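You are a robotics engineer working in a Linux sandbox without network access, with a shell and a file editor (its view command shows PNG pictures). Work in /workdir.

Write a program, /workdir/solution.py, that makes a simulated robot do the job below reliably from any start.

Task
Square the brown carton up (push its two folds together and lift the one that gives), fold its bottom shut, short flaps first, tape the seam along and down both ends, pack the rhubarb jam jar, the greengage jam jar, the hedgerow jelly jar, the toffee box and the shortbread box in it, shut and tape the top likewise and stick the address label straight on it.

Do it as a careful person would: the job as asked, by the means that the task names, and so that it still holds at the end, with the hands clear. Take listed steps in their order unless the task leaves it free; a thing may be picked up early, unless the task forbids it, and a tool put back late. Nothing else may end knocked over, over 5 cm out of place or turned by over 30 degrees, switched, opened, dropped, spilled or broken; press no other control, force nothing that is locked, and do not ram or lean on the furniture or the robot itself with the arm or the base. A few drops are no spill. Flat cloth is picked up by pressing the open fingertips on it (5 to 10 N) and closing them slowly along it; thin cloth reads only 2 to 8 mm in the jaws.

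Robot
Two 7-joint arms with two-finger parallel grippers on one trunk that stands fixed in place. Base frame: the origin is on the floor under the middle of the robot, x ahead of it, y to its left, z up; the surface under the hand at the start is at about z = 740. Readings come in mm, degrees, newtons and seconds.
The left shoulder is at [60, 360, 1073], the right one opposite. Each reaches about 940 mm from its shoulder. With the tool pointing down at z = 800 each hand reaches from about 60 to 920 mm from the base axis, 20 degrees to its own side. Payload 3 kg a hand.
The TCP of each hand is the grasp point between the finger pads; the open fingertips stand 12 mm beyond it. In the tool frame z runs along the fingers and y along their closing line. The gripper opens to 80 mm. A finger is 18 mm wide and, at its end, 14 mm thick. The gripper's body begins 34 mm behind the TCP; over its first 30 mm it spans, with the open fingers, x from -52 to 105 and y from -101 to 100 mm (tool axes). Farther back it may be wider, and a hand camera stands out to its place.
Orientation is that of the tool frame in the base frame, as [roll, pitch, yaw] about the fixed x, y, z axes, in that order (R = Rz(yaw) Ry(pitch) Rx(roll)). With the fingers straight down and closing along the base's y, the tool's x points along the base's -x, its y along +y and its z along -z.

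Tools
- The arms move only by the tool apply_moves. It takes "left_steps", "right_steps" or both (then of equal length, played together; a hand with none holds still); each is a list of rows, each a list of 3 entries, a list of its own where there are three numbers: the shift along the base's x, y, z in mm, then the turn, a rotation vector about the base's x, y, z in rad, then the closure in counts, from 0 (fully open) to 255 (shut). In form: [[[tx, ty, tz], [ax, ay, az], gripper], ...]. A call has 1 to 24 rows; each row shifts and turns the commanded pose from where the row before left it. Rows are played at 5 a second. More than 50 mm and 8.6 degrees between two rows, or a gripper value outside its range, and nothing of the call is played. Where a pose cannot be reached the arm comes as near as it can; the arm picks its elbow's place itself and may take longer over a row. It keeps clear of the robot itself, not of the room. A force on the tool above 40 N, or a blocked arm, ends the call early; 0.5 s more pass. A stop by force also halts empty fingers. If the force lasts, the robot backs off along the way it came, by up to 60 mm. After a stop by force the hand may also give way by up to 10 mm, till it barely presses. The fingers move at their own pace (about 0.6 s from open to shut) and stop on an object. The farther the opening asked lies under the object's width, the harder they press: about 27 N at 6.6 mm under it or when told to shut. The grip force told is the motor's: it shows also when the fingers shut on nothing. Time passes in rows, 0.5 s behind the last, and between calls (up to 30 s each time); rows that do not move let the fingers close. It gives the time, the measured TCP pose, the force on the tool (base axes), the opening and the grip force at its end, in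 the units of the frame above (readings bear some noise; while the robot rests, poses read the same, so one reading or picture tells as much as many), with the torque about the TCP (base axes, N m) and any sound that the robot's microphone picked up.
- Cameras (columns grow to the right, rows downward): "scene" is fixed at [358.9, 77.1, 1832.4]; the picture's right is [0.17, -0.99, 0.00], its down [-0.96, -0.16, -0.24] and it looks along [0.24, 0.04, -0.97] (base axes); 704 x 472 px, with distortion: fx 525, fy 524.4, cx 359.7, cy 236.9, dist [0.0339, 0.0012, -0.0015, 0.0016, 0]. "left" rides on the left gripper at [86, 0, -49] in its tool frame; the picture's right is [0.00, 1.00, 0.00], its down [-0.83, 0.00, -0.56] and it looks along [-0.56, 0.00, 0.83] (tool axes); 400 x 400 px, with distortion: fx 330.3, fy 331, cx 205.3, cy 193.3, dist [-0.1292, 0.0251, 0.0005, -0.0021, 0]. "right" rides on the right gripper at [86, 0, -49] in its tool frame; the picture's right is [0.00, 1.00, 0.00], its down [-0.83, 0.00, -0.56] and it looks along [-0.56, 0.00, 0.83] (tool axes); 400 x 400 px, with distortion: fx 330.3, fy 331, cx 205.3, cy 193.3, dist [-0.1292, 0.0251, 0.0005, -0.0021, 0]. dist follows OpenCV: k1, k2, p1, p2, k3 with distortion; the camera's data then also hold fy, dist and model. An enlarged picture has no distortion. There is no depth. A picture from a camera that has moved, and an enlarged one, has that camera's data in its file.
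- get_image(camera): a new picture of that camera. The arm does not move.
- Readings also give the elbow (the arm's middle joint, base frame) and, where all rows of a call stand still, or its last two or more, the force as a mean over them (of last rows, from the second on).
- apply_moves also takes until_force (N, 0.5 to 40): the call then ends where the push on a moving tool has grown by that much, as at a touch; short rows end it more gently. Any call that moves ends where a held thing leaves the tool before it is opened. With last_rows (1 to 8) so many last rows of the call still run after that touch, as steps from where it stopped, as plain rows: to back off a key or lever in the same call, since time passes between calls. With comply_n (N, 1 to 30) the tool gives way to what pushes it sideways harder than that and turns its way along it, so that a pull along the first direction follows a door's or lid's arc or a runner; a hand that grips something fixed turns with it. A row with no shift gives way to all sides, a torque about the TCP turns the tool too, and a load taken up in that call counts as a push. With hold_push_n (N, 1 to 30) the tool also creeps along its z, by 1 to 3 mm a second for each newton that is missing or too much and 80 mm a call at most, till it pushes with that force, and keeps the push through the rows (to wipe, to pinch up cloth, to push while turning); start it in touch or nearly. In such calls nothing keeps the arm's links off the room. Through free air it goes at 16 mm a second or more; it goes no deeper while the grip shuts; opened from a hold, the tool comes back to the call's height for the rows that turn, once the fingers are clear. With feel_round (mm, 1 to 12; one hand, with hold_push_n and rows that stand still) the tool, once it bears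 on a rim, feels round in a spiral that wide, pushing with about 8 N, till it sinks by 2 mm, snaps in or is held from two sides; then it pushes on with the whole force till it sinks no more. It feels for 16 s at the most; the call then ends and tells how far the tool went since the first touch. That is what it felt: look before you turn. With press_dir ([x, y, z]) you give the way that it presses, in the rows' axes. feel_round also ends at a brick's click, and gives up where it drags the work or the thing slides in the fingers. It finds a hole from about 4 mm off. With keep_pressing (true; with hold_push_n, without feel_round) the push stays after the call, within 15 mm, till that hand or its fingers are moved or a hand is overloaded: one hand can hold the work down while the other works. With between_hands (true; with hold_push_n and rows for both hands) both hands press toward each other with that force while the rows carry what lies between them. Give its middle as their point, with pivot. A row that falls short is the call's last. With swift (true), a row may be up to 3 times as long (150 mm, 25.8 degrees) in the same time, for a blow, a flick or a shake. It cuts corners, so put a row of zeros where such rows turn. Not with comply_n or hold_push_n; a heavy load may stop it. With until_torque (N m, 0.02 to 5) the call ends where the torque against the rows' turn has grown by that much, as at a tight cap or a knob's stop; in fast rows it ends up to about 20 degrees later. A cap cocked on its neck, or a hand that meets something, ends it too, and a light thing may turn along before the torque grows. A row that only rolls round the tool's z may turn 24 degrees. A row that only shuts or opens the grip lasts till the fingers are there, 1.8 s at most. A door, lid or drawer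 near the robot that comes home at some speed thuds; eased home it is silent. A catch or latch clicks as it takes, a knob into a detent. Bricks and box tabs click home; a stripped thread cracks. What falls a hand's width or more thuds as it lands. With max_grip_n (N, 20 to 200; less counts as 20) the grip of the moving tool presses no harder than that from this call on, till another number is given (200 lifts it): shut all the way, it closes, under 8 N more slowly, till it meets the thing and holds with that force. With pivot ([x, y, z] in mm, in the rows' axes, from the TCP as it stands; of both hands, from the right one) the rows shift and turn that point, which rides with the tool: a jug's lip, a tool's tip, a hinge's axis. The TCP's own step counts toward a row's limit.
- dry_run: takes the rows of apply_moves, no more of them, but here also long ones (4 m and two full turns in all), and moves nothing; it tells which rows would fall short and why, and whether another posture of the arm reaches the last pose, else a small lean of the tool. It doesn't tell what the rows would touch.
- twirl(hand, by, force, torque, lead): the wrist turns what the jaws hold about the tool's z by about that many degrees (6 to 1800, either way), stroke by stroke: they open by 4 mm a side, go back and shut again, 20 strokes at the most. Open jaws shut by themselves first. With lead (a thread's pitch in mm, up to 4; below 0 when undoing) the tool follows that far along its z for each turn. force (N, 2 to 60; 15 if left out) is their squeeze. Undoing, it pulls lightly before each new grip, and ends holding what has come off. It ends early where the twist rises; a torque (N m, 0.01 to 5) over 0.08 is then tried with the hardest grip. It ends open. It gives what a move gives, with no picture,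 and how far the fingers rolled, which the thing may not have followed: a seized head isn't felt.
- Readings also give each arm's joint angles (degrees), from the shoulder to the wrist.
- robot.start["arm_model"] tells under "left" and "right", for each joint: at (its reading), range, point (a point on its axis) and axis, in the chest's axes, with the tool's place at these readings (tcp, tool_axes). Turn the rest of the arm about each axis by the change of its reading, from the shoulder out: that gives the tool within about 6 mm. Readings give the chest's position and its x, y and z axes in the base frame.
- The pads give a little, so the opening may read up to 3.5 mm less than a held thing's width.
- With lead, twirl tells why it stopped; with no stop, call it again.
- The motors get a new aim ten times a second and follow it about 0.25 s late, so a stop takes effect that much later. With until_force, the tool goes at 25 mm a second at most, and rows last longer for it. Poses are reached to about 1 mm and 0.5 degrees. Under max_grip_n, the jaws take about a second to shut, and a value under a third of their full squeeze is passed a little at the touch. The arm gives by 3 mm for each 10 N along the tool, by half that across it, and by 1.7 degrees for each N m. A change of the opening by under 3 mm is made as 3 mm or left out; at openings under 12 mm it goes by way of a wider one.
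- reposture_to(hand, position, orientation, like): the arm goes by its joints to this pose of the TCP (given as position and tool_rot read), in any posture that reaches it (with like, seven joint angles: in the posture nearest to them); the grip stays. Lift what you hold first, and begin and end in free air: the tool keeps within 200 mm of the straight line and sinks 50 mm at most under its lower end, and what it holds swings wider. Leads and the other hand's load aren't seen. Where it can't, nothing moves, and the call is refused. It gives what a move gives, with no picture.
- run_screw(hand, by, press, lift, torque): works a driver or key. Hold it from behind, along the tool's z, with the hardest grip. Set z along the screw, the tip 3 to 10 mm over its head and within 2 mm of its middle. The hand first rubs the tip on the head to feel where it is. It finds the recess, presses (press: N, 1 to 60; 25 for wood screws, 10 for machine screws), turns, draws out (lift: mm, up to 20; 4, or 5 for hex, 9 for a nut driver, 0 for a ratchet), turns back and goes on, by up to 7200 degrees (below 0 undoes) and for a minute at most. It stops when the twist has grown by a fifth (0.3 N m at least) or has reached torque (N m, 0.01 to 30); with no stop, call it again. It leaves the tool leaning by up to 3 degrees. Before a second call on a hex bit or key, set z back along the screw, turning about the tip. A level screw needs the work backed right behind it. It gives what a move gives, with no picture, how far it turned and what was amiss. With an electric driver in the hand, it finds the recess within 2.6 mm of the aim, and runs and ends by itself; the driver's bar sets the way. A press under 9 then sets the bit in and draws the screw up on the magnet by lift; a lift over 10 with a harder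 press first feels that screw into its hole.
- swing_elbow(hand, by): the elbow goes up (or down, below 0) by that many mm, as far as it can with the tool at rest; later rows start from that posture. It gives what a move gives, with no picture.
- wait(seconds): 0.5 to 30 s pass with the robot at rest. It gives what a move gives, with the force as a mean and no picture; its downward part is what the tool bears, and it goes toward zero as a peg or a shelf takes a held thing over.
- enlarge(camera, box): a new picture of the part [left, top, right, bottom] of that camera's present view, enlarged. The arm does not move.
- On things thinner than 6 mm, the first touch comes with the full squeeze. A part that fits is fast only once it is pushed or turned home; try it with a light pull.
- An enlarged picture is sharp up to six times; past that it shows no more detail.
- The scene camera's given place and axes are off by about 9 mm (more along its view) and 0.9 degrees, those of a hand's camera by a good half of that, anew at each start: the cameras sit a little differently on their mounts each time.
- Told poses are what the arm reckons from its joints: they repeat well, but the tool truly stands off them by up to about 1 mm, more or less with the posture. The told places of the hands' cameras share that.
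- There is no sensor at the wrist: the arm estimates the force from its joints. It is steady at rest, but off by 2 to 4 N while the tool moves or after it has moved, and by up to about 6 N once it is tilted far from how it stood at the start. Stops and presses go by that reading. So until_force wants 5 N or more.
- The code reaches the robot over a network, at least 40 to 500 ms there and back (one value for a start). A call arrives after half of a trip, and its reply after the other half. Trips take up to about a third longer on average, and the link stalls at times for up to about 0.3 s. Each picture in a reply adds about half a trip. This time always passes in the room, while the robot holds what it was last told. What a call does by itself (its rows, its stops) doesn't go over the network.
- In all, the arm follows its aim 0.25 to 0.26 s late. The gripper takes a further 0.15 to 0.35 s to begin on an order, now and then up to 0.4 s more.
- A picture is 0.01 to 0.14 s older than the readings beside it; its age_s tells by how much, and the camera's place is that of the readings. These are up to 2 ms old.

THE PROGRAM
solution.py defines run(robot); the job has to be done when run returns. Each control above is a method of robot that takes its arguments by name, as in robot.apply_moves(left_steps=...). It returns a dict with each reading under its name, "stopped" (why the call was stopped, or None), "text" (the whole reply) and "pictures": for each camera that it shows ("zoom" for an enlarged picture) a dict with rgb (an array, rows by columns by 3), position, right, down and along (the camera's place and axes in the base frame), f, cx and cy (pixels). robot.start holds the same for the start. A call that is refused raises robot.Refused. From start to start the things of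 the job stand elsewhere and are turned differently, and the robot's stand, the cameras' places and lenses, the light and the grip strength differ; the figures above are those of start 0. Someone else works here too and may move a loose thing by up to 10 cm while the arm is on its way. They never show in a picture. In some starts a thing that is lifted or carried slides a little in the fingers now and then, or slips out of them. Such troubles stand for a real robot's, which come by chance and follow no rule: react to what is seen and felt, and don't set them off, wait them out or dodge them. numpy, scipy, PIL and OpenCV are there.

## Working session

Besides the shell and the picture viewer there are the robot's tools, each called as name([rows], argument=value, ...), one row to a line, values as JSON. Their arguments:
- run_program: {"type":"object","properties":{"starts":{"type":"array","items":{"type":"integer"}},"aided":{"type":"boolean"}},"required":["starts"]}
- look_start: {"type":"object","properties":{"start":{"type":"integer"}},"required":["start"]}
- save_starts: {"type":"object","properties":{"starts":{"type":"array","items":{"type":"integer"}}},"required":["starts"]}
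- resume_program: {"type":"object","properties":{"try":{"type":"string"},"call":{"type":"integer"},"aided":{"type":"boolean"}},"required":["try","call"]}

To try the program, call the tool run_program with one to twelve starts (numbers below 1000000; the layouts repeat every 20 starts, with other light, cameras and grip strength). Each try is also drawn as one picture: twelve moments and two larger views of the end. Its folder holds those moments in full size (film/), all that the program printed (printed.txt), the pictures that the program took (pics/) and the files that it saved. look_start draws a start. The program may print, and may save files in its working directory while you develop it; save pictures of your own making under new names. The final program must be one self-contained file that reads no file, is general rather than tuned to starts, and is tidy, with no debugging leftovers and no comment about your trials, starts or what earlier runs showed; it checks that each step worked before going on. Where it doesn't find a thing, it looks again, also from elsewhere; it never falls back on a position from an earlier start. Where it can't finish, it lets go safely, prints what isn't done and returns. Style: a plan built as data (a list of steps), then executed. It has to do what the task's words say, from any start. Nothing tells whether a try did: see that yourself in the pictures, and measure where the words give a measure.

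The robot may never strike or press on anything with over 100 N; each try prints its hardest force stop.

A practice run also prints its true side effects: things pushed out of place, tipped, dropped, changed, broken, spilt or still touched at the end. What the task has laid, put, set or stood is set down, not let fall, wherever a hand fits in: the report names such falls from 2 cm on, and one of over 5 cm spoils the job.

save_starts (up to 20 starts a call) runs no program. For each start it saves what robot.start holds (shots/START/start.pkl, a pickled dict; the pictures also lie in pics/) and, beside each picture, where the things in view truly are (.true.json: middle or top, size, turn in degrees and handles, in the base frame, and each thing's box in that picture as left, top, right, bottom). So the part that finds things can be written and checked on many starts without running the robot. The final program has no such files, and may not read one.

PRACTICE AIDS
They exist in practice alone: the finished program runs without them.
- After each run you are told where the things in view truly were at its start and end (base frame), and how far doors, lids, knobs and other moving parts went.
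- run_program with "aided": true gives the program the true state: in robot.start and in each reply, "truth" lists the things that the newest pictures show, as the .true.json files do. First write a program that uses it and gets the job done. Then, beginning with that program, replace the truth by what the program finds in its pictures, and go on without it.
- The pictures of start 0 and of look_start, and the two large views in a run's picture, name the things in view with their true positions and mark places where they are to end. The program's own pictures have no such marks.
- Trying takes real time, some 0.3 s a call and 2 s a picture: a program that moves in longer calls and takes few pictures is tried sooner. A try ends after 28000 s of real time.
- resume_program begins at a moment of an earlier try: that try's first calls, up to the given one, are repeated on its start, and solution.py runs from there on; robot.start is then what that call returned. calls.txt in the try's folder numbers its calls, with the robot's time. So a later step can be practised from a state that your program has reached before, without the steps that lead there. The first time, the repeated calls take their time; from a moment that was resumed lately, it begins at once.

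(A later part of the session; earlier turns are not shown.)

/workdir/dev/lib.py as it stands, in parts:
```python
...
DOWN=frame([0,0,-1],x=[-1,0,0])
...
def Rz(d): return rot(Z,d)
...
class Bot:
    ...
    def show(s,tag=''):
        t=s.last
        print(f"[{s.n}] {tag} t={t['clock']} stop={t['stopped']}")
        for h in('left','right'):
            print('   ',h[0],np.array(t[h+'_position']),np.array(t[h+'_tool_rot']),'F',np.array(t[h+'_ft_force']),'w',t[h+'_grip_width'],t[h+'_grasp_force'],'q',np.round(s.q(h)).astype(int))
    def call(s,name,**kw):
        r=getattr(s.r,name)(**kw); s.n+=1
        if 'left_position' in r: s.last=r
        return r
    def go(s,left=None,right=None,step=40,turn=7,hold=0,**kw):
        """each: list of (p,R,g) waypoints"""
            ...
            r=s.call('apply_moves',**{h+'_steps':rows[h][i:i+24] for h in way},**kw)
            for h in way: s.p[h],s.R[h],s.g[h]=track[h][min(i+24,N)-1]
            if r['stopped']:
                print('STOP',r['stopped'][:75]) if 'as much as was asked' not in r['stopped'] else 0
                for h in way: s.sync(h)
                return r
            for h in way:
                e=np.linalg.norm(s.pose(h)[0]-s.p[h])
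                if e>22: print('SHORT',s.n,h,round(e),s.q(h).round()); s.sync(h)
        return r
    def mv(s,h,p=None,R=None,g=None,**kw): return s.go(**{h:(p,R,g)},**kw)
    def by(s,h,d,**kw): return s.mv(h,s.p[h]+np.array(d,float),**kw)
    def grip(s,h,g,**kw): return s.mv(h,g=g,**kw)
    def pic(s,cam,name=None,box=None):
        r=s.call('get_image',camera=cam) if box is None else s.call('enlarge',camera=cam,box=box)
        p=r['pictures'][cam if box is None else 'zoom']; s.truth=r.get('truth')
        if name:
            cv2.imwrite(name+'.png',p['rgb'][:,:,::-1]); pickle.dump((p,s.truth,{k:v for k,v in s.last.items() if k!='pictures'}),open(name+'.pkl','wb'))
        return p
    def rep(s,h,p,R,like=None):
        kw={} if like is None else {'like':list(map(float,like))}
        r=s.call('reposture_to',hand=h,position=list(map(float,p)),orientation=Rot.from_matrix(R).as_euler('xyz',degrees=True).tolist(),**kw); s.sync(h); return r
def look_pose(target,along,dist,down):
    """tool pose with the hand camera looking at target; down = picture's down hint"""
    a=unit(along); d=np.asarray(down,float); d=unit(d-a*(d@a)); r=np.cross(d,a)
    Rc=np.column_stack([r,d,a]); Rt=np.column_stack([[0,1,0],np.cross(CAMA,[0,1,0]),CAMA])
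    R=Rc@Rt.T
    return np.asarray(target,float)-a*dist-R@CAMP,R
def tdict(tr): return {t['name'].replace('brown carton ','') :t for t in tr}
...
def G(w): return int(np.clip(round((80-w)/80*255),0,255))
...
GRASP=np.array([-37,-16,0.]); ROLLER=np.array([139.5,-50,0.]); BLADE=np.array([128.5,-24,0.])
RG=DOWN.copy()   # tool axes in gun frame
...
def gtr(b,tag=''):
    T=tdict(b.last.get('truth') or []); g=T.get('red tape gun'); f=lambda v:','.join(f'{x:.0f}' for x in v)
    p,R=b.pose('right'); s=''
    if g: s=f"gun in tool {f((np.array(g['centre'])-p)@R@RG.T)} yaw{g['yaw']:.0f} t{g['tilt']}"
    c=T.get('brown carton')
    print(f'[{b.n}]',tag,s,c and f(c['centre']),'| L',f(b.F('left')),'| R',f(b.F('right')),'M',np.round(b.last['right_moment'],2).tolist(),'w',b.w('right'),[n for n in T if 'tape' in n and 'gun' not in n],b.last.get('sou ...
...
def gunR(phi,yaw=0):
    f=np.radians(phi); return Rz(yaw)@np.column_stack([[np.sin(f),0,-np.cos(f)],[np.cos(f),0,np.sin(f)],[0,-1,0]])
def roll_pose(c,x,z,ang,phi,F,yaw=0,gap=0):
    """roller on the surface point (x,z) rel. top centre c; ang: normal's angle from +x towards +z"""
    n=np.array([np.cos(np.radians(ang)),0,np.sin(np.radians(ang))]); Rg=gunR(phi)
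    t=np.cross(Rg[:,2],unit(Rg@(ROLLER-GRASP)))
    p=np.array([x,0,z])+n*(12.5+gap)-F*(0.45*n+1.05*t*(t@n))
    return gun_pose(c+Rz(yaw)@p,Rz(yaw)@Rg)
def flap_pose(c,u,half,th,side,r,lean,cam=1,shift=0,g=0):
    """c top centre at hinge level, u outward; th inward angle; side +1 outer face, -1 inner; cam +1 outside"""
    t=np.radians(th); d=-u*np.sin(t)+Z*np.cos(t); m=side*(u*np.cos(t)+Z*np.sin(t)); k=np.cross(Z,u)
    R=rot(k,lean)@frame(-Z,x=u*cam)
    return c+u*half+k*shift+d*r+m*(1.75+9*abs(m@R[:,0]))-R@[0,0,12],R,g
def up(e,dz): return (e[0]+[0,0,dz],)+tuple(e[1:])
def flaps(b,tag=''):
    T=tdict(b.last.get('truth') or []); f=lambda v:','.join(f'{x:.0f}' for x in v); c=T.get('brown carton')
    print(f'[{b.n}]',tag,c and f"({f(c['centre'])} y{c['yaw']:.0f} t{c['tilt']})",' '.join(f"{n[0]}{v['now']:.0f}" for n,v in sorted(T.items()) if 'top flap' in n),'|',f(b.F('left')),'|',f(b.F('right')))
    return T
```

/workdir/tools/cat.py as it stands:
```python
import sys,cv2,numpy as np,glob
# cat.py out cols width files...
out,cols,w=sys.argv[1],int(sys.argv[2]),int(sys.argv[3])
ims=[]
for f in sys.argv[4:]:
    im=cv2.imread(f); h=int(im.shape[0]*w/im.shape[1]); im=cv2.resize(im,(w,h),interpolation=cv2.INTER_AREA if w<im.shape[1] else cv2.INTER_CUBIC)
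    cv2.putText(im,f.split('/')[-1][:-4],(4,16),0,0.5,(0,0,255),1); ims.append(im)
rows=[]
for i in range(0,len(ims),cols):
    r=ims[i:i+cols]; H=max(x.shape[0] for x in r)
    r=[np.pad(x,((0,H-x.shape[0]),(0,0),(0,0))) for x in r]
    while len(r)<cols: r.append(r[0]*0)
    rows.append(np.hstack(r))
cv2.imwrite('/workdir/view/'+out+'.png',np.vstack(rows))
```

resume_program(try="034_start3", call=186, aided=true)

```text
start 3: the program ran to its end; ended at 707 s after 39 calls; force stops 2, the hardest at 57 N; side effects: parcel back top is still touched; parcel front top is still touched; picture: runs/036_start3/film.png
truly, at the start (base frame, mm): brown carton middle [604.0, 57.0, 742.0], turned -76.0 degrees; rhubarb jam jar middle [482.0, 299.0, 771.0], turned -50.0 degrees; brown carton inside top [560.0, 46.0, 823.0], turned -76.0 degrees; greengage jam jar middle [597.0, 236.0, 771.0], turned 162.0 degrees; hedgerow jelly jar middle [454.0, 211.0, 771.0], turned 11.0 degrees; toffee box middle [644.0, 324.0, 770.0], turned 15.0 degrees; shortbread box middle [739.0, 379.0, 767.0], turned -131.0 degrees; address label middle [685.0, -470.0, 815.0], turned -90.0 degrees; brown carton back bottom flap middle [554.0, -120.0, 751.0], turned to 0.0 degrees (shut 90.0, open 0.0); brown carton back wall middle [642.0, -98.0, 751.0], turned to 178.0 degrees (shut 90.0, open 0.0); brown carton left top flap middle [680.0, 112.0, 748.0], turned to 0.0 degrees (shut 90.0, open 0.0); brown carton left wall middle [595.0, 91.0, 748.0], turned to 2.0 degrees (shut 90.0, open 0.0); red tape gun middle [615.0, -311.0, 769.0], turned -1.0 degrees; brown carton front bottom flap middle [515.0, 35.0, 742.0], turned to 0.0 degrees (shut 90.0, open 0.0);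 brown carton left bottom flap middle [510.0, 70.0, 748.0], turned to 0.0 degrees (shut 90.0, open 0.0); brown carton front top flap middle [692.0, 79.0, 742.0], turned to 0.0 degrees (shut 90.0, open 0.0)
truly, at the end (base frame, mm): brown carton middle [545.0, 191.0, 792.0], turned 1.0 degrees; shortbread box middle [587.0, 83.0, 775.0], turned -179.0 degrees; address label middle [685.0, -470.0, 815.0], turned -90.0 degrees; brown carton back top flap middle [547.0, 31.0, 884.0], turned to 5.6 degrees (shut 90.0, open 0.0); brown carton front top flap middle [545.0, 187.0, 884.0], turned to 5.7 degrees (shut 90.0, open 0.0); brown carton back wall middle [547.0, 27.0, 792.0], turned to 90.1 degrees (shut 90.0, open 0.0); brown carton right top flap middle [626.0, 110.0, 857.0], turned to 64.3 degrees (shut 90.0, open 0.0); brown carton left top flap middle [466.0, 108.0, 856.0], turned to 64.9 degrees (shut 90.0, open 0.0); brown carton back bottom flap middle [547.0, 68.0, 742.0], turned to 90.0 degrees (shut 90.0, open 0.0); brown carton front bottom flap middle [546.0, 150.0, 742.0], turned to 90.0 degrees (shut 90.0, open 0.0); brown carton right wall middle [663.0, 110.0, 792.0], turned to 89.9 degrees (shut 90.0, open 0.0); brown carton left wall middle [429.0, 107.0, 792.0], turned to 89.9 degrees (shut 90.0, open 0.0); red tape gun middle [616.0, -311.0, 769.0], turned -1.0 degrees; carton leaflet middle [931.0, 85.0, 873.0], turned -87.0 degrees
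truly, parts that move: brown carton back bottom flap turns from 90 (shut) to 0 (open) degrees: 0 at the start, 0 to 90.1 on the way, 90 at the end; brown carton back wall turns from 90 (shut) to 0 (open) degrees: 178 at the start, 90.1 to 178 on the way, 90.1 at the end; brown carton left top flap turns from 90 (shut) to 0 (open) degrees: 0 at the start, -58.4 to 108.4 on the way, 64.9 at the end; brown carton left wall turns from 90 (shut) to 0 (open) degrees: 2 at the start, 2 to 89.9 on the way, 89.9 at the end; brown carton front bottom flap turns from 90 (shut) to 0 (open) degrees: 0 at the start, 0 to 90.2 on the way, 90 at the end; brown carton left bottom flap turns from 90 (shut) to 0 (open) degrees: 0 at the start, 0 to 89.9 on the way, 89.7 at the end; brown carton front top flap turns from 90 (shut) to 0 (open) degrees: 0 at the start, -138.2 to 5.9 on the way, 5.7 at the end; brown carton back top flap turns from 90 (shut) to 0 (open) degrees: -57.9 at the start, -140 to 5.9 on the way, 5.6 at the end
92 y0 t90) b-85 f-84 l-28 r-27 | 0,-0,-1 | 1,1,-0
{'name': 'shortbread box', 'centre': [587.0, 81.0, 774.0], 'size': [80.0, 40.0, 55.0], 'yaw': -180.0, 'tilt': 0, 'foot_top_z': [747.0, 802.0]}
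[21]  t=647.3 stop=None
    l [ 714.9  109.4 1004.8] [-179.8    2.7    0.4] F [-0.3 -0.2  0.1] w 79.8 0.1 q [-137  -36  150   81   19   71 -169]
    r [ 374.1  106.2 1000.5] [179.9  12.3 179.9] F [-1.3 -0.7 -1.6] w 80.1 0.0 q [ 22   6  36 126 -20  45  72]
[23] 90 (546,189,792 y0 t90) b-85 f-84 l87 r86 | -2,0,7 | 3,-2,5
[23]  t=654.4 stop=None
    l [611.8 107.6 858.5] [180.   10.    0.2] F [-1.8  0.3  6.7] w 79.8 0.0 q [-122  -38  142  105   32   58 -176]
    r [480.1 107.1 856.9] [ 179.9   12.3 -179.9] F [ 3.  -2.3  4.8] w 80.1 0.0 q [ 25  31  24 114 -39  34  78]
[24] 100 (546,189,792 y0 t90) f-84 l97 r96 | -1,-3,6 | 2,-3,4
[25] 106 (546,189,792 y0 t90) f-84 l102 r101 | -0,-2,6 | 0,-0,3
[26] 112 (546,189,792 y0 t90) f-84 l108 r107 | -0,-2,6 | 1,-1,4
[27]  (546,190,792 y0 t90) f-84 l108 r107 | -0,-2,5 | 1,-1,3
[27]  t=689.5 stop=None
    l [613.3 107.7 842.6] [-179.9   10.     0.2] F [-0.5 -2.4  5.4] w 79.8 0.6 q [-123  -40  143  105   33   57 -177]
    r [478.1 107.3 840.2] [-180.    12.3 -179.8] F [ 1.1 -0.9  3.2] w 80.1 0.0 q [ 25  33  25 114 -42  34  80]
SHORT 29 left 72 [-120.  -32.  138.  102.   27.   64. -173.]
SHORT 29 right 91 [ 22.  24.  30. 116. -34.  39.  74.]
[29] back (546,190,792 y0 t90) b-85 f-84 l65 r64 | -1,-1,0 | -1,-1,-0
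SHORT 30 left 193 [-119.  -31.  136.  104.   27.   64. -168.]
SHORT 30 right 200 [ 19.  23.  31. 118. -33.  38.  68.]
[31] under (546,189,792 y0 t90) b-85 f-84 l65 r64 | 3,-1,1 | -2,-1,-1
[31]  t=697.4 stop=None
    l [544.9 262.6 825.4] [-179.6   49.8   90.8] F [ 2.6 -0.8  1.1] w 79.8 0.1 q [-135  -35  131  130   85   76 -153]
    r [547.6 -46.9 826.1] [179.9  50.2 -89.5] F [-2.1 -1.  -0.8] w 80.1 0.2 q [-50  82  65 126 -61  20 -45]
[32] -60 (546,189,792 y0 t90) b-57 f-58 l65 r64 | 1,-1,0 | -3,0,-1
[33] -15 (545,190,792 y0 t90) b-16 f-16 l65 r64 | 1,-0,-0 | -2,-2,-1
[34] 0 (545,190,792 y0 t90) b-1 f-1 l65 r64 | 2,0,0 | -2,-1,1
[35] 10 (545,190,792 y0 t90) b5 f6 l65 r64 | 1,11,2 | -3,-12,1
[36] 20 (545,190,792 y0 t90) b6 f6 l65 r64 | 0,34,4 | -2,-39,4
STOP stopped in row 2 (right hand): the force on the tool passed its limit at 57
[37] 30 (545,191,792 y0 t90) b4 f6 l65 r64 | 3,2,2 | 0,-5,1
STOP stopped in row 3 (right hand): the force on the tool passed its limit at 45
[38] 45 (545,191,792 y1 t90) b6 f6 l65 r64 | 2,2,2 | -2,-2,-0
```

```bash
cd /workdir
sed -i "s/print('SHORT',s.n,h,round(e),s.q(h).round()); s.sync(h)/print('SHORT',s.n,h,round(e),s.q(h).round(),r['text'][:400]); s.sync(h)/" dev/lib.py
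cat > solution.py <<'E'
import sys; sys.path.insert(0,'/workdir/dev')
from lib import *
def run(robot):
    b=Bot(robot); b.g['left']=b.g['right']=0; flaps(b); b.show()
    c=np.array([546,107.7,843.]); Q=Rz(.4); L=Q@X; W=Q@Y; cs=c-4*Z
    RL=Q@Rz(-90)@DOWN
    b.rep('left',[600,250,1050],RL,[0,0,0,130,0,50,-90]); b.show()
    def short(s,th,r):
        t=np.radians(th); u=s*L; d=-u*np.sin(t)+Z*np.cos(t); m=u*np.cos(t)+Z*np.sin(t)
        corner=cs+u*117+d*r+m*1.75
        return corner-u*(40+14*np.clip((th-85)/10,0,1))+Z*12,RL,0
    for s in (1,-1):
        f=lambda t:short(s,t,np.interp(t,[0,60,108],[68,58,42]))
        b.go(left=[up(f(-42),70),f(-42)])
        b.go(left=[f(t) for t in (-30,-15,0,15,30,45,60,75,90,100,110)],step=12,hold=2); flaps(b,s)
        b.call('wait',seconds=30)
        b.go(left=[f(90),f(70),f(50),up(f(50),90)],step=20); flaps(b,'back')
    p=cs+W*45+Z*15.5
    b.go(left=[(p+Z*90,),(p+Z*35,)]); b.go(left=(p-4*Z,),step=10,hold=2); flaps(b,'hold')
    fl=lambda t:flap_pose(c,W,81.7,t,1,np.interp(t,[-60,0],[68,58]),np.interp(t,[-80,-20],[50,27])); fr=lambda t:flap_pose(c,-W,81.7,t,1,np.interp(t,[-60,0],[68,58]),np.interp(t,[-80,-20],[50,27]))
    out=lambda e,u,d,dz:(e[0]+u*d+Z*dz,)+e[1:]
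    b.go(right=[(np.array([480,-150,1020.]),Rz(90)@DOWN),out(fr(-105),-W,35,130),out(fr(-105),-W,35,0),fr(-105)]); b.show()
    for ths in ((-90,-75,-60,-45,-30,-15,0,15),(30,45),(60,75),(92,)):
        b.go(right=[fr(t) for t in ths],step=12,hold=2); flaps(b,ths[-1])
    b.show()
    b.go(left=[(p+Z*60+W*20,),out(fl(-105),W,35,110),out(fl(-105),W,35,0),fl(-105)]); flaps(b,'left under')
    for ths in ((-90,-75,-60,-45,-30,-15,0,15),(30,45),(60,75),(92,)):
        b.go(left=[fl(t) for t in ths],step=12,hold=2); flaps(b,ths[-1])
    b.call('wait',seconds=30); b.show()
    b.go(left=[fl(t) for t in (70,50,30)]+[up(fl(30),60)],right=[fr(t) for t in (70,50,30)]+[up(fr(30),60)],step=15); flaps(b,'rest'); b.show()
E
cat runs/027_start3/solution.py runs/028_start3/solution.py runs/029_start3/solution.py runs/030_start3/solution.py runs/031_start3/solution.py
```

```text
import sys; sys.path.insert(0,'/workdir/dev')
from lib import *
def run(robot):
    b=Bot(robot); b.g['left']=b.g['right']=0
    c0=np.array([597.5,108,0.]); c1=np.array([540,110,0.])
    b.go(left=[(b.p['left']+[0,0,110],),([450,380,1080],DOWN)],right=[(b.p['right']+[0,0,110],),([560,-150,1080],DOWN)])
    def H(k,z,g):
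        Q=Rz(-1-89*k); return c0+(c1-c0)*k+Q@[81.7,0,z],Q@Rz(90)@DOWN,g
    b.go(right=[H(0,1060,G(40)),H(0,988,G(40))]); b.grip('right',255); tr(b)
    b.go(right=[H(k,988,255) for k in np.linspace(0,1,7)[1:]],step=20,turn=5); tr(b)
    b.grip('right',G(40)); b.go(right=H(1,1060,0)); tr(b)
    c=c1+[0,0,922]
    def hands(th,r=58,lean=27,dz=0):
        t=np.radians(th); out={}
        for h,s in(('left',1),('right',-1)):
            pt=np.array([0,s*(81.7-r*np.sin(t)+1.75*np.cos(t)),r*np.cos(t)+1.75*np.sin(t)+dz])
            R=rot(X,-s*lean)@Rz(-90*s)@DOWN; out[h]=(c+pt-R@[-9,0,12]+[0,0,18*np.sin(np.radians(lean))*np.clip((th-55)/35,0,1)],R,0)
        return out
    def play(L,**kw): return b.go(left=[e['left'] for e in L],right=[e['right'] for e in L],**kw)
    play([hands(-20,dz=80),hands(-20)]); tr(b)
    for ths in ((0,15,30),(45,60),(75,88)):
        play([hands(t) for t in ths],step=10,hold=2); tr(b,ths[-1])
    b.call('wait',seconds=30); tr(b)
    play([hands(t) for t in (70,50,30)],step=10,hold=2); tr(b,'back')
    b.go(left=[(b.p['left']+[0,30,80],),(c+[-85,0,110],DOWN,G(50)),(c+[-85,0,70],)],right=[(b.p['right']+[0,-60,80],),([560,-300,1000],DOWN,0)]); tr(b)
    for z in (40,20,14,11):
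        b.mv('left',c+[-85,0,z],step=8,hold=2); tr(b,z)
    p,R=look_pose([50,0,900],[-.7,.3,-.5],450,[0,0,-1]); 
    b.pic('right','r0'); b.pic('scene','s0'); b.show()
import sys; sys.path.insert(0,'/workdir/dev')
from lib import *
def run(robot):
    b=Bot(robot); b.g['left']=G(50); b.mv('left',[455,109,930],DOWN,step=3,hold=2); tr(b)
    c=np.array([615,-311,769.]); Rg=Rz(-1); p=c+Rg@GRASP
    b.go(right=[([p[0],p[1],830],Rg@RG,0),(p,)]); b.grip('right',255); gtr(b,'grip')
    b.go(right=[(p+[0,0,100],),([600,-280,1020],gunR(90)@RG),([720,-120,1100],gunR(20)@RG),gun_pose([700,109,960],gunR(-20)),gun_pose([690,109,866],gunR(-20))],step=30,turn=6,hold=2); gtr(b,'at'); b.show()
    for x in (676,672,668,664):
        b.go(right=gun_pose([x,109,866],gunR(-20)),step=4,hold=3); gtr(b,x)
    for z in (880,900,920):
        b.go(right=gun_pose([x,109,z],gunR(-20)),step=5,hold=2); gtr(b,z)
    b.go(right=[gun_pose([661+3*np.cos(a),109,923.75+8*np.sin(a)],gunR(-20)) for a in np.radians([0,30,60,90])],step=3,hold=2); gtr(b,'corner')
    for x in (645,620,590):
        b.go(right=gun_pose([x,109,931],gunR(-15)),step=5,hold=2); gtr(b,x)
    tr(b); b.pic('scene','s0',[280,120,480,300]); b.pic('left','l0')
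    b.go(right=gun_pose([x,109,965],gunR(-15)),step=5,hold=2); gtr(b,'up')
    b.pic('scene','s1',[280,120,480,300]); b.pic('left','l1'); tr(b)
import sys; sys.path.insert(0,'/workdir/dev')
from lib import *
def run(robot):
    b=Bot(robot); b.g['left']=G(50); b.p['left']=np.array([455,109,930.]); b.R['left']=DOWN
    c=np.array([542.5,109,923.75]); F=6
    P=lambda *a,**k: roll_pose(c,*a,**k)
    b.go(right=[P(118.5,-58,0,-5,0,gap=10)],step=10,turn=3)
    b.go(right=[P(118.5,-58,0,-5,F)],step=4,hold=2); gtr(b,'wall')
    b.go(right=[P(118.5,-5,0,-5,F)],step=6,hold=2); gtr(b,'up')
    b.go(right=[P(118.5,-4,20,-5,F),P(117,-1,45,-3,F),P(116,0,65,0,F),P(116,0,90,0,F)],step=4,hold=2); gtr(b,'corner')
    b.go(right=[P(50,0,90,0,10)],step=6,hold=2); gtr(b,'top'); tr(b)
    b.go(left=[([455,109,950],),([455,109,1010],),([420,330,1050],)],step=10); tr(b,'left off')
    b.pic('scene','s0',[280,120,480,300])
    b.go(right=[P(-30,0,90,20,10)],step=8,hold=2); gtr(b,'top'); tr(b)
    b.go(right=[P(-105,0,90,62,F)],step=8,turn=3,hold=2); gtr(b,'top'); tr(b)
    b.pic('scene','s1',[280,120,480,300])
    b.go(left=[([620,250,1050],Rz(-180)@DOWN if 0 else DOWN),([630,109,1000],),([630,109,945],)]); b.mv('left',[630,109,930],step=4,hold=2); tr(b,'left on')
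    b.go(right=[P(-116,0,90,65,F),P(-116,0,115,65,F),P(-117,-1,135,65,F),P(-118.5,-4,160,68,F),P(-118.5,-5,180,70,F)],step=4,hold=2); gtr(b,'corner')
    b.go(right=[P(-118.5,-58,180,70,F)],step=6,hold=2); gtr(b,'down'); b.show()
    b.pic('scene','s2',[340,160,540,340])
    for phi in (60,52,45,38):
        b.go(right=[P(-118.5,-58,180,phi,F)],step=6,turn=2,hold=2); gtr(b,phi)
    b.go(right=[P(-118.5,-58,180,phi,0,gap=35)],step=6,hold=2); gtr(b,'away')
    b.pic('scene','s3',[340,160,540,340])
import sys; sys.path.insert(0,'/workdir/dev')
from lib import *
def run(robot):
    b=Bot(robot); b.g['left']=G(50); b.p['left']=np.array([630,109,930.]); b.R['left']=DOWN
    c=np.array([542.5,109,923.75]); F=6
    P=lambda *a,**k: roll_pose(c,*a,**k)
    b.go(right=[P(-114,0,90,65,F),P(-115,0,115,68,4),P(-117,-2,140,70,1),P(-118.5,-4,160,72,0,gap=1),P(-118.5,-6,180,75,0,gap=1.5)],step=4,hold=2); gtr(b,'corner')
    b.go(right=[P(-118.5,-10,180,75,0,gap=1),P(-118.5,-12,180,75,F)],step=4,hold=2); gtr(b,'corner')
    b.go(right=[P(-118.5,-58,180,72,F)],step=6,hold=2); gtr(b,'down'); b.show()
    b.pic('scene','s0',[340,160,540,340])
    for phi in (62,54,48,42):
        b.go(right=[P(-118.5,-58,180,phi,F)],step=6,turn=2,hold=2); gtr(b,phi); print(b.last['text'][:0],[l for l in b.last['text'].split('\n') if 'sound' in l or 'hear' in l])
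    b.pic('scene','s1',[340,160,540,340])
    b.go(right=[P(-118.5,-58,180,phi,0,gap=35)],step=6,hold=2); gtr(b,'away')
    b.pic('scene','s2',[340,160,540,340])
    b.go(right=[P(-118.5,-20,180,60,0,gap=60),P(-118.5,100,180,60,0,gap=60)],step=10,hold=2); gtr(b,'away')
    b.pic('scene','s3',[340,160,540,340])
import sys; sys.path.insert(0,'/workdir/dev')
from lib import *
def run(robot):
    b=Bot(robot); b.g['left']=G(50)
    b.by('left',[0,0,60],step=10)
    c=np.array([615,-311,769.]); Rg=Rz(-1); p=c+Rg@GRASP
    b.go(right=[([400,-150,1080],gunR(90)@RG),([560,-320,950],Rg@RG),(p+[0,0,40],)],step=30,turn=6); gtr(b); b.show()
    b.mv('right',p+[0,0,1],step=8); gtr(b); b.grip('right',0); b.by('right',[0,0,200]); gtr(b)
    b.go(left=[([700,109,1020],Rz(-90)@DOWN,0),([720,109,980],Rz(-180)@DOWN)]); b.pic('left','l0')
    b.go(left=[([500,109,1150],Rz(-180)@DOWN)]); b.pic('left','l1')
    c=np.array([543.5,107.5,740.])
    def hands(a,half,lift):
        t=np.radians(a); Ra=rot(Y,a); mid=np.array([0,0,118.5*abs(np.sin(t))+max(131*np.cos(t),-53*np.cos(t))+lift]); out={}
        for h,s in(('left',1),('right',-1)):
            p,R=press_pose(mid+Ra@[0,s*half,-25],-s*Y,Ra@X*s,np.interp(a,[0,180],[-8,10])); out[h]=(c+p,R,0)
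        return out
    def play(L,**kw): return b.go(left=[e['left'] for e in L],right=[e['right'] for e in L],**kw)
    a0=hands(0,100,0)
    b.go(left=[([543,280,1050],Rz(-90)@DOWN),(a0['left'][0]+[0,10,120],a0['left'][1]),a0['left']],
         right=[([543,-70,1050],Rz(90)@DOWN),(a0['right'][0]+[0,-10,120],a0['right'][1]),a0['right']]); b.show()
    half=77
    play([hands(0,86,0),hands(0,half,0)],step=5,hold=3); tr(b,half)
    play([hands(0,half,15)],step=5,hold=1); T=tr(b)
    play([hands(a,half,15) for a in range(15,91,15)]); tr(b)
    play([hands(a,half,15) for a in range(105,181,15)]); tr(b)
    play([hands(180,half,0)],step=5,hold=2); tr(b); b.show()
    play([hands(180,100,0)],step=10); T=tr(b)
    a0=hands(180,110,0)
    b.go(left=[(a0['left'][0]+[0,20,160],),(c+[0,200,1060-740],DOWN,0)],right=[(a0['right'][0]+[0,-20,160],),(c+[0,-200,1060-740],DOWN,0)]); T=tr(b); b.show()
    for n,v in T.items():
        if 'pivot' in v: print(n,v['centre'],v['pivot'])
```

resume_program(try="036_start3", call=205, aided=true)

```text
start 3: the program ran to its end; ended at 788 s after 24 calls; force stops 0; side effects: none; picture: runs/037_start3/film.png
truly, at the start (base frame, mm): brown carton middle [604.0, 57.0, 742.0], turned -76.0 degrees; rhubarb jam jar middle [482.0, 299.0, 771.0], turned -50.0 degrees; brown carton inside top [560.0, 46.0, 823.0], turned -76.0 degrees; greengage jam jar middle [597.0, 236.0, 771.0], turned 162.0 degrees; hedgerow jelly jar middle [454.0, 211.0, 771.0], turned 11.0 degrees; toffee box middle [644.0, 324.0, 770.0], turned 15.0 degrees; shortbread box middle [739.0, 379.0, 767.0], turned -131.0 degrees; address label middle [685.0, -470.0, 815.0], turned -90.0 degrees; brown carton back bottom flap middle [554.0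, -120.0, 751.0], turned to 0.0 degrees (shut 90.0, open 0.0); brown carton back wall middle [642.0, -98.0, 751.0], turned to 178.0 degrees (shut 90.0, open 0.0); brown carton left top flap middle [680.0, 112.0, 748.0], turned to 0.0 degrees (shut 90.0, open 0.0); brown carton left wall middle [595.0, 91.0, 748.0], turned to 2.0 degrees (shut 90.0, open 0.0); red tape gun middle [615.0, -311.0, 769.0], turned -1.0 degrees; brown carton front bottom flap middle [515.0, 35.0, 742.0], turned to 0.0 degrees (shut 90.0, open 0.0); brown carton left bottom flap middle [510.0, 70.0, 748.0], turned to 0.0 degrees (shut 90.0, open 0.0); brown carton front top flap middle [692.0, 79.0, 742.0], turned to 0.0 degrees (shut 90.0, open 0.0)
truly, at the end (base frame, mm): brown carton middle [548.0, 192.0, 792.0], turned 0.0 degrees; greengage jam jar middle [613.0, 136.0, 778.0], turned 163.0 degrees; hedgerow jelly jar middle [547.0, 136.0, 774.0], turned 12.0 degrees; address label middle [685.0, -470.0, 815.0], turned -90.0 degrees; brown carton front top flap middle [548.0, 169.0, 877.0], turned to 33.5 degrees (shut 90.0, open 0.0); brown carton back top flap middle [549.0, 50.0, 877.0], turned to 32.4 degrees (shut 90.0, open 0.0); brown carton left top flap middle [472.0, 110.0, 842.0], turned to 86.1 degrees (shut 90.0, open 0.0); brown carton right top flap middle [625.0, 110.0, 842.0], turned to 85.9 degrees (shut 90.0, open 0.0); brown carton back wall middle [550.0, 28.0, 792.0], turned to 90.6 degrees (shut 90.0, open 0.0); brown carton left wall middle [432.0, 110.0, 792.0], turned to 89.4 degrees (shut 90.0, open 0.0); brown carton right wall middle [666.0, 110.0, 792.0], turned to 89.4 degrees (shut 90.0, open 0.0); brown carton front bottom flap middle [548.0, 151.0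, 742.0], turned to 90.0 degrees (shut 90.0, open 0.0); brown carton back bottom flap middle [549.0, 69.0, 742.0], turned to 90.0 degrees (shut 90.0, open 0.0); brown carton right bottom flap middle [625.0, 110.0, 745.0], turned to 89.7 degrees (shut 90.0, open 0.0); carton leaflet middle [931.0, 85.0, 873.0], turned -87.0 degrees; red tape gun middle [616.0, -311.0, 769.0], turned -1.0 degrees
truly, parts that move: brown carton back bottom flap turns from 90 (shut) to 0 (open) degrees: 0 at the start, 0 to 90 on the way, 90 at the end; brown carton back wall turns from 90 (shut) to 0 (open) degrees: 178 at the start, 90.6 to 178 on the way, 90.6 at the end; brown carton left top flap turns from 90 (shut) to 0 (open) degrees: 0 at the start, -27.6 to 107.9 on the way, 86.1 at the end; brown carton left wall turns from 90 (shut) to 0 (open) degrees: 2 at the start, 2 to 89.4 on the way, 89.4 at the end; brown carton front bottom flap turns from 90 (shut) to 0 (open) degrees: 0 at the start, 0 to 90.1 on the way, 90 at the end; brown carton left bottom flap turns from 90 (shut) to 0 (open) degrees: 0 at the start, 0 to 89.8 on the way, 89.7 at the end; brown carton front top flap turns from 90 (shut) to 0 (open) degrees: 0 at the start, -83.8 to 90 on the way, 33.5 at the end; brown carton right top flap turns from 90 (shut) to 0 (open) degrees: -27.4 at the start, -27.4 to 106.9 on the way, 85.9 at the end
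4 l-28 r-27 | 1,-0,-1 | -1,-1,0
[0]  t=639.7 stop=None
    l [577.8  80.2 985.7] [-179.6   -0.1 -179.4] F [ 0.7 -0.1 -0.7] w 44.7 0.1 q [-86 -35 106 114  39  62   3]
    r [ 450.4 -299.6 1049.7] [ 180.    -0.1 -179.8] F [-0.8 -1.3  0. ] w 80.1 0.1 q [ -1 -26  10 148   5  58   5]
[1]  t=643.5 stop=None
    l [ 599.5  249.9 1050.1] [180.    0.2  90.5] F [ 1.6 -0.9  1.1] w 44.7 0.0 q [ -3   2  14 120   0  58 -78]
    r [ 450.4 -299.8 1049.7] [ 180.    -0.1 -179.8] F [-1.2 -0.7 -0.6] w 80.1 0.1 q [ -1 -26  10 148   5  58   5]
[3] 1 (546,189,792 y0 t90) b-85 f-84 r106 | 1,-1,6 | -1,-1,-1
[5] back (545,189,792 y0 t90) b-85 f-84 l-28 r64 | -0,0,-1 | -1,-0,-0
[7] -1 (548,189,792 y0 t90) b-85 f-84 l107 r71 | 0,1,7 | -1,-0,-2
[9] back (548,189,792 y0 t90) b-85 f-84 l65 r64 | -0,-1,-1 | 0,-0,-1
[11] hold (548,189,792 y0 t90) f-84 l91 r91 | -0,-0,5 | -0,0,0
[13]  t=732.3 stop=None
    l [546.  152.2 851.4] [179.9  -0.3  90.1] F [-0.5 -1.6  3.6] w 79.8 0.0 q [  6  19  17 132 -11  31 -59]
    r [548.1 -47.3 826.1] [179.9  49.9 -89.5] F [-3.1 -0.2  0.2] w 80.1 0.1 q [  18   29    7  123   85   42 -142]
[14] 15 (548,189,792 y0 t90) b14 f-84 l91 r91 | 0,-1,4 | -1,-2,0
[15] 45 (548,189,792 y0 t90) b44 f-84 l91 r91 | 0,-1,4 | 0,-3,1
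[16] 75 (548,189,792 y0 t90) b73 f-84 l91 r91 | 0,-1,4 | -4,-3,4
[17] 92 (548,189,792 y0 t90) b85 f-84 l95 r95 | 5,0,-5 | -5,-6,14
[17]  t=742.3 stop=None
    l [545.7 153.2 847.2] [-179.8   -0.7   90.4] F [ 4.6  0.  -5.2] w 79.8 0.1 q [  6  19  16 131 -12  31 -58]
    r [547.2  77.  864. ] [-179.8   28.   -89.5] F [-5.4 -6.5 13.9] w 80.1 0.1 q [  6  36  35 116  12  18 -68]
[18] left under (548,192,792 y0 t90) b89 f-83 l90 r90 | 2,-2,0 | -2,-0,6
[19] 15 (548,192,792 y0 t90) b90 f17 l90 r90 | 1,0,1 | -2,-1,4
[20] 45 (548,192,792 y0 t90) b90 f46 l90 r90 | 2,3,2 | -2,-1,4
[21] 75 (548,192,792 y0 t90) b90 f75 l90 r90 | 1,4,5 | -2,-1,4
[22] 92 (548,192,792 y0 t90) b90 f90 l90 r90 | 2,3,8 | -2,-1,4
[23]  t=785.5 stop=None
    l [546.6 137.  859.3] [180.   26.8  90.3] F [2.  0.8 7.7] w 79.8 0.2 q [  -2   19   23  134   44   26 -108]
    r [546.3  78.8 859.8] [-179.9   27.2  -89.6] F [-2.  -1.   3.8] w 79.8 0.0 q [  7  36  34 116  11  18 -67]
[24] rest (548,192,792 y0 t90) b32 f34 l86 r86 | 1,-2,0 | -3,-1,-0
[24]  t=788.2 stop=None
    l [546.  172.1 966.4] [180.   26.8  90.4] F [ 1.3 -1.6  0.5] w 79.8 0.1 q [  -5    2   21  135   39   42 -103]
    r [547.   43.4 967.9] [-179.9   27.2  -89.7] F [-2.7 -1.3 -0.1] w 80.1 0.0 q [ -4  21  42 120  17  30 -69]
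```

```bash
cd /workdir
cat > solution.py <<'E'
import sys; sys.path.insert(0,'/workdir/dev')
from lib import *
def run(robot):
    b=Bot(robot); b.g['left']=b.g['right']=0
    c=np.array([549,110,845.])
    b.go(left=[(c+[0,150,200],Rz(-90)@DOWN),(c+[-85,0,130],DOWN)],right=[(c+[0,-200,200],Rz(90)@DOWN),([520,-330,1050],DOWN)])
    b.mv('left',c+[-85,0,75]); b.mv('left',c+[-85,0,32],step=8,hold=1); flaps(b); b.grip('left',G(50))
    for z in (14,7): b.mv('left',c+[-85,0,z],step=8,hold=2); flaps(b,z)
    b.rep('right',[520,-330,1050],DOWN,[0,0,0,130,0,50,0])
    b.go(right=look_pose([660,-470,815],[0.2,0,-1],220,[1,0,0])); b.pic('right','r0')
    b.go(right=[([520,-330,1000],Rz(90)@DOWN),look_pose([640,-470,810],[0.3,-1,-.45],200,[0,0,-1])]); b.pic('right','r1'); b.show()
    print(tdict(b.truth).get('address label'))
    b.go(right=[([520,-330,1000],Rz(0)@DOWN)])
    g=np.array([616,-311,769.]); Rg=Rz(-1); p=g+Rg@GRASP
    b.go(right=[([p[0],p[1],830],Rg@RG,0),(p,)]); b.grip('right',255); gtr(b,'grip')
    P=lambda *a,**k: roll_pose(c,*a,**k); F=6
    b.go(right=[(p+[0,0,100],),([600,-280,1020],gunR(90)@RG),([720,-120,1060],gunR(20)@RG),P(118.5,40,0,-5,0,gap=20),P(118.5,-58,0,-5,0,gap=15)],step=30,turn=6,hold=2); gtr(b,'at'); b.show()
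    b.go(right=[P(118.5,-58,0,-5,F)],step=4,hold=2); gtr(b,'wall')
    b.go(right=[P(118.5,-5,0,-5,F)],step=6,hold=2); gtr(b,'up')
    b.go(right=[P(118.5,-4,20,-5,F),P(117,-1,45,-3,F),P(116,0,65,0,F),P(116,0,90,0,F)],step=4,hold=2); gtr(b,'corner')
    b.go(right=[P(50,0,90,0,10)],step=6,hold=2); gtr(b,'top')
    b.go(left=[(c+[-85,0,30],),(c+[-85,0,90],),(c+[-120,220,130],)],step=10); flaps(b,'left off')
    b.go(right=[P(-30,0,90,20,10)],step=8,hold=2); gtr(b,'top')
    b.go(right=[P(-105,0,90,62,F)],step=8,turn=3,hold=2); gtr(b,'top'); b.show()
    b.go(left=[(c+[80,140,130],DOWN),(c+[88,0,80],),(c+[88,0,22],)]); b.mv('left',c+[88,0,7],step=4,hold=2); flaps(b,'left on')
    b.go(right=[P(-114,0,90,65,F),P(-115,0,115,68,4),P(-117,-2,140,70,1),P(-118.5,-4,160,72,0,gap=1),P(-118.5,-6,180,75,0,gap=1.5)],step=4,hold=2); gtr(b,'corner')
    b.go(right=[P(-118.5,-10,180,75,0,gap=1),P(-118.5,-12,180,75,F)],step=4,hold=2); gtr(b,'corner')
    b.go(right=[P(-118.5,-58,180,72,F)],step=6,hold=2); gtr(b,'down'); b.show()
    b.go(right=[P(-118.5,-58,180,42,F)],step=6,turn=2,hold=2); gtr(b,'cut'); print([l for l in b.last['text'].split('\n') if 'hear' in l])
    b.go(right=[P(-118.5,-58,180,42,0,gap=35)],step=6,hold=2)
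    b.go(right=[P(-118.5,-20,180,60,0,gap=60),P(-118.5,100,180,60,0,gap=60)],step=10,hold=2); gtr(b,'away')
    b.by('left',[0,0,60],step=10)
    b.go(right=[([400,-150,1040],gunR(90)@RG),([560,-320,950],Rg@RG),(p+[0,0,40],)],step=30,turn=6); gtr(b); b.show()
    b.mv('right',p+[0,0,1],step=8); gtr(b); b.grip('right',0); b.by('right',[0,0,200]); gtr(b)
    b.go(left=look_pose(c,[0,0,-1],330,[1,0,0])); b.pic('left','l0')
E
```

```text
(no output)
```

resume_program(try="037_start3", call=229, aided=true)

```text
start 3: the program ran to its end; ended at 901 s after 42 calls; force stops 2, the hardest at 65 N; side effects: none; picture: runs/038_start3/film.png
truly, at the start (base frame, mm): brown carton middle [604.0, 57.0, 742.0], turned -76.0 degrees; rhubarb jam jar middle [482.0, 299.0, 771.0], turned -50.0 degrees; brown carton inside top [560.0, 46.0, 823.0], turned -76.0 degrees; greengage jam jar middle [597.0, 236.0, 771.0], turned 162.0 degrees; hedgerow jelly jar middle [454.0, 211.0, 771.0], turned 11.0 degrees; toffee box middle [644.0, 324.0, 770.0], turned 15.0 degrees; shortbread box middle [739.0, 379.0, 767.0], turned -131.0 degrees; address label middle [685.0, -470.0, 815.0], turned -90.0 degrees; brown carton back bottom flap middle [554.0, -120.0, 751.0], turned to 0.0 degrees (shut 90.0, open 0.0); brown carton back wall middle [642.0, -98.0, 751.0], turned to 178.0 degrees (shut 90.0, open 0.0); brown carton left top flap middle [680.0, 112.0, 748.0], turned to 0.0 degrees (shut 90.0, open 0.0); brown carton left wall middle [595.0, 91.0, 748.0], turned to 2.0 degrees (shut 90.0, open 0.0); red tape gun middle [615.0, -311.0, 769.0], turned -1.0 degrees; brown carton front bottom flap middle [515.0, 35.0, 742.0], turned to 0.0 degrees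 (shut 90.0, open 0.0); brown carton left bottom flap middle [510.0, 70.0, 748.0], turned to 0.0 degrees (shut 90.0, open 0.0); brown carton front top flap middle [692.0, 79.0, 742.0], turned to 0.0 degrees (shut 90.0, open 0.0)
truly, at the end (base frame, mm): address label middle [698.0, -476.0, 815.0], turned -94.0 degrees; red tape gun middle [628.0, -405.0, 769.0], turned 48.0 degrees; label feeder middle [724.0, -478.0, 777.0], turned -94.0 degrees; carton leaflet middle [931.0, 85.0, 873.0], turned -87.0 degrees
truly, parts that move: brown carton back bottom flap turns from 90 (shut) to 0 (open) degrees: 0 at the start, 0 to 90 on the way, 90 at the end; brown carton back wall turns from 90 (shut) to 0 (open) degrees: 178 at the start, 90.5 to 178 on the way, 90.5 at the end; brown carton left top flap turns from 90 (shut) to 0 (open) degrees: 0 at the start, -27.6 to 107.9 on the way, 86 at the end; brown carton left wall turns from 90 (shut) to 0 (open) degrees: 2 at the start, 2 to 89.5 on the way, 89.5 at the end; brown carton front bottom flap turns from 90 (shut) to 0 (open) degrees: 0 at the start, 0 to 90 on the way, 90 at the end; brown carton left bottom flap turns from 90 (shut) to 0 (open) degrees: 0 at the start, 0 to 89.7 on the way, 89.7 at the end; brown carton front top flap turns from 90 (shut) to 0 (open) degrees: 0 at the start, -83.8 to 90.3 on the way, 33 at the end; brown carton right top flap turns from 90 (shut) to 0 (open) degrees: -27.4 at the start, -27.4 to 106.9 on the way, 85.9 at the end
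 gun in tool 45,17,1 yaw177 t90 542,184,792 | L 0,0,7 | R -0,2,-5 M [0.25, -0.52, -0.38] w 21.8 [] 
[20] corner gun in tool 45,18,0 yaw10 t90 542,184,792 | L 0,-0,7 | R 2,1,-3 M [0.3, -0.89, -0.19] w 21.8 [] 
[21] top gun in tool 42,31,-1 yaw4 t91 540,183,792 | L -4,-0,8 | R 8,1,-6 M [0.3, -2.05, -0.31] w 27.8 [] 
[23] left off (485,182,792 y0 t90) b32 f33 l86 r86 | 1,-1,0 | -1,2,-4
[24] top gun in tool 52,19,-0 yaw4 t91 486,222,52 | L 1,-1,0 | R -4,1,-4 M [0.23, 0.0, -0.45] w 21.8 [] 
[26] top gun in tool 53,19,-1 yaw1 t91 489,225,52 | L 1,-0,1 | R -3,1,-4 M [0.2, 0.16, -0.37] w 21.8 [] 
[26]  t=858.3 stop=None
    l [431.3 330.3 978.4] [-180.     0.4  179.6] F [ 1.3 -0.2  0.7] w 49.9 0.1 q [-14 -24  20 158  11  46  -4]
    r [302.  108.9 962. ] [  89.8  -27.7 -179.2] F [-2.7  1.1 -4. ] w 21.8 44.6 q [ -2  13  50 149 133  68 -54]
[28] left on (489,225,52 y9 t90)  | 1,0,1 | -4,1,-5
[29] corner gun in tool 54,18,-1 yaw1 t90 489,225,52 | L 1,-0,0 | R -3,2,-5 M [0.26, 0.09, -0.39] w 21.8 [] 
[30] corner gun in tool 54,19,-1 yaw1 t90 489,225,52 | L 1,-0,-0 | R -3,2,-4 M [0.19, 0.16, -0.4] w 21.8 [] 
[31] down gun in tool 54,18,-1 yaw1 t90 489,225,52 | L 1,-0,-0 | R -3,2,-4 M [0.21, 0.18, -0.28] w 21.8 [] 
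[31]  t=872.0 stop=None
    l [639.5 110.2 855.1] [180.    0.4 179.6] F [ 0.9 -0.4 -0.2] w 49.9 0.1 q [  1  33  24 109 -20  42  36]
    r [266.3 108.7 873.6] [  90.2  -17.5 -179.3] F [-3.   2.2 -4.1] w 21.8 43.9 q [  6  32  41 147 132  70 -81]
[32] cut gun in tool 53,19,-1 yaw2 t91 489,225,52 | L 1,-1,0 | R -3,2,-3 M [0.06, 0.2, -0.44] w 21.8 [] 
[]
[34] away gun in tool 52,19,-1 yaw2 t91 489,225,52 | L 0,-0,-1 | R -2,1,-6 M [0.33, 0.2, -0.36] w 21.8 [] 
STOP stopped in row 7 (right hand): the held thing left the tool; the commanded 
[37]  gun in tool 38,-64,-84 yaw33 t0 489,225,52 | L 2,1,-0 | R -2,-1,0 M [0.05, -0.24, 0.03] w 0.0 [] 
[37]  t=892.7 stop=stopped in row 7 (right hand): the held thing left the tool; the commanded pose is now the measured one
    l [639.5 110.4 914.8] [-180.     0.4  179.7] F [ 1.9  0.7 -0.4] w 49.9 0.0 q [ -1  27  26 109 -16  48  33]
    r [ 574.8 -324.8  853.7] [-179.9   -0.9  179.4] F [-2.4 -0.7  0.2] w 0.0 34.0 q [-35  21  38 133 -24  34  21]
STOP stopped in row 11 (right hand): the force on the tool passed its limit at 4
[38]  gun in tool 33,-66,-13 yaw32 t7 489,225,52 | L 2,2,0 | R -4,-0,5 M [0.1, -0.39, -0.02] w 0.0 [] 
[40]  gun in tool 49,-82,-214 yaw48 t0 489,225,52 | L 1,1,1 | R 0,-1,0 M [0.02, 0.05, 0.08] w 79.6 []
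```

```bash
cd /workdir; head -24 runs/038_start3/printed.txt | cut -c1-330; python tools/cat.py out 2 600 runs/038_start3/r0.png runs/038_start3/r1.png runs/038_start3/film/0[4-7]*
```

```text
[3]  (542,184,792 y3 t90) b69 f56 l88 r89 | 2,-1,7 | -2,-1,1
[5] 14 (541,184,792 y3 t90) b86 f83 l89 r90 | 0,-2,8 | -2,0,0
[6] 7 (541,184,792 y3 t90) b90 f90 l90 r90 | -2,1,14 | -2,0,0
STOP stopped in row 5 (right hand): the force on the tool passed its limit at 65
[12]  t=809.1 stop=stopped in row 5 (right hand): the force on the tool passed its limit at 65 N (the readings are from after the stop); the commanded pose is now the measured one
    l [465.2 109.4 857.7] [179.9   0.3 179.6] F [-1.9  1.3  7.3] w 49.9 0.1 q [ -5  13  34 142 -16  28  43]
    r [ 601.9 -350.3  844.7] [ -80.7  -87.1 -173.6] F [-1.2  0.   3.4] w 80.1 0.0 q [ 19  43   6 115 -85  96 -19]
{'name': 'address label', 'centre': [685.0, -470.0, 815.0], 'size': [76.0, 114.0, 0.0], 'yaw': -90.0, 'tilt': 0, 'foot_top_z': [814.0, 816.0]}
[15] grip gun in tool 46,16,1 yaw-1 t0 542,184,792 | L -2,0,7 | R -1,-2,1 M [0.08, 0.01, -0.02] w 21.8 [] 
[17] at gun in tool 45,18,0 yaw178 t90 542,184,792 | L 0,-0,7 | R -3,2,-5 M [0.29, 0.03, -0.36] w 21.8 [] 
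[17]  t=828.6 stop=None
    l [465.6 109.4 857.9] [179.9   0.4 179.6] F [ 0.3 -0.1  7. ] w 49.9 0.1 q [ -5  13  34 142 -16  28  43]
    r [744.2 108.8 958.3] [-81.8 -85.2  -8.3] F [-2.6  1.6 -4.9] w 21.8 43.8 q [ 5 62 30 69 83 59 55]
[18] wall gun in tool 45,17,0 yaw175 t90 542,184,792 | L 0,-0,7 | R 0,3,-4 M [0.36, -0.62, -0.32] w 21.8 [] 
[19] up gun in tool 45,17,1 yaw177 t90 542,184,792 | L 0,0,7 | R -0,2,-5 M [0.25, -0.52, -0.38] w 21.8 [] 
[20] corner gun in tool 45,18,0 yaw10 t90 542,184,792 | L 0,-0,7 | R 2,1,-3 M [0.3, -0.89, -0.19] w 21.8 [] 
[21] top gun in tool 42,31,-1 yaw4 t91 540,183,792 | L -4,-0,8 | R 8,1,-6 M [0.3, -2.05, -0.31] w 27.8 [] 
[23] left off (485,182,792 y0 t90) b32 f33 l86 r86 | 1,-1,0 | -1,2,-4
[24] top gun in tool 52,19,-0 yaw4 t91 486,222,52 | L 1,-1,0 | R -4,1,-4 M [0.23, 0.0, -0.45] w 21.8 [] 
[26] top gun in tool 53,19,-1 yaw1 t91 489,225,52 | L 1,-0,1 | R -3,1,-4 M [0.2, 0.16, -0.37] w 21.8 [] 
[26]  t=858.3 stop=None
    l [431.3 330.3 978.4] [-180.     0.4  179.6] F [ 1.3 -0.2  0.7] w 49.9 0.1 q [-14 -24  20 158  11  46  -4]
    r [302.  108.9 962. ] [  89.8  -27.7 -179.2] F [-2.7  1.1 -4. ] w 21.8 44.6 q [ -2  13  50 149 133  68 -54]
[28] left on (489,225,52 y9 t90)  | 1,0,1 | -4,1,-5
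```

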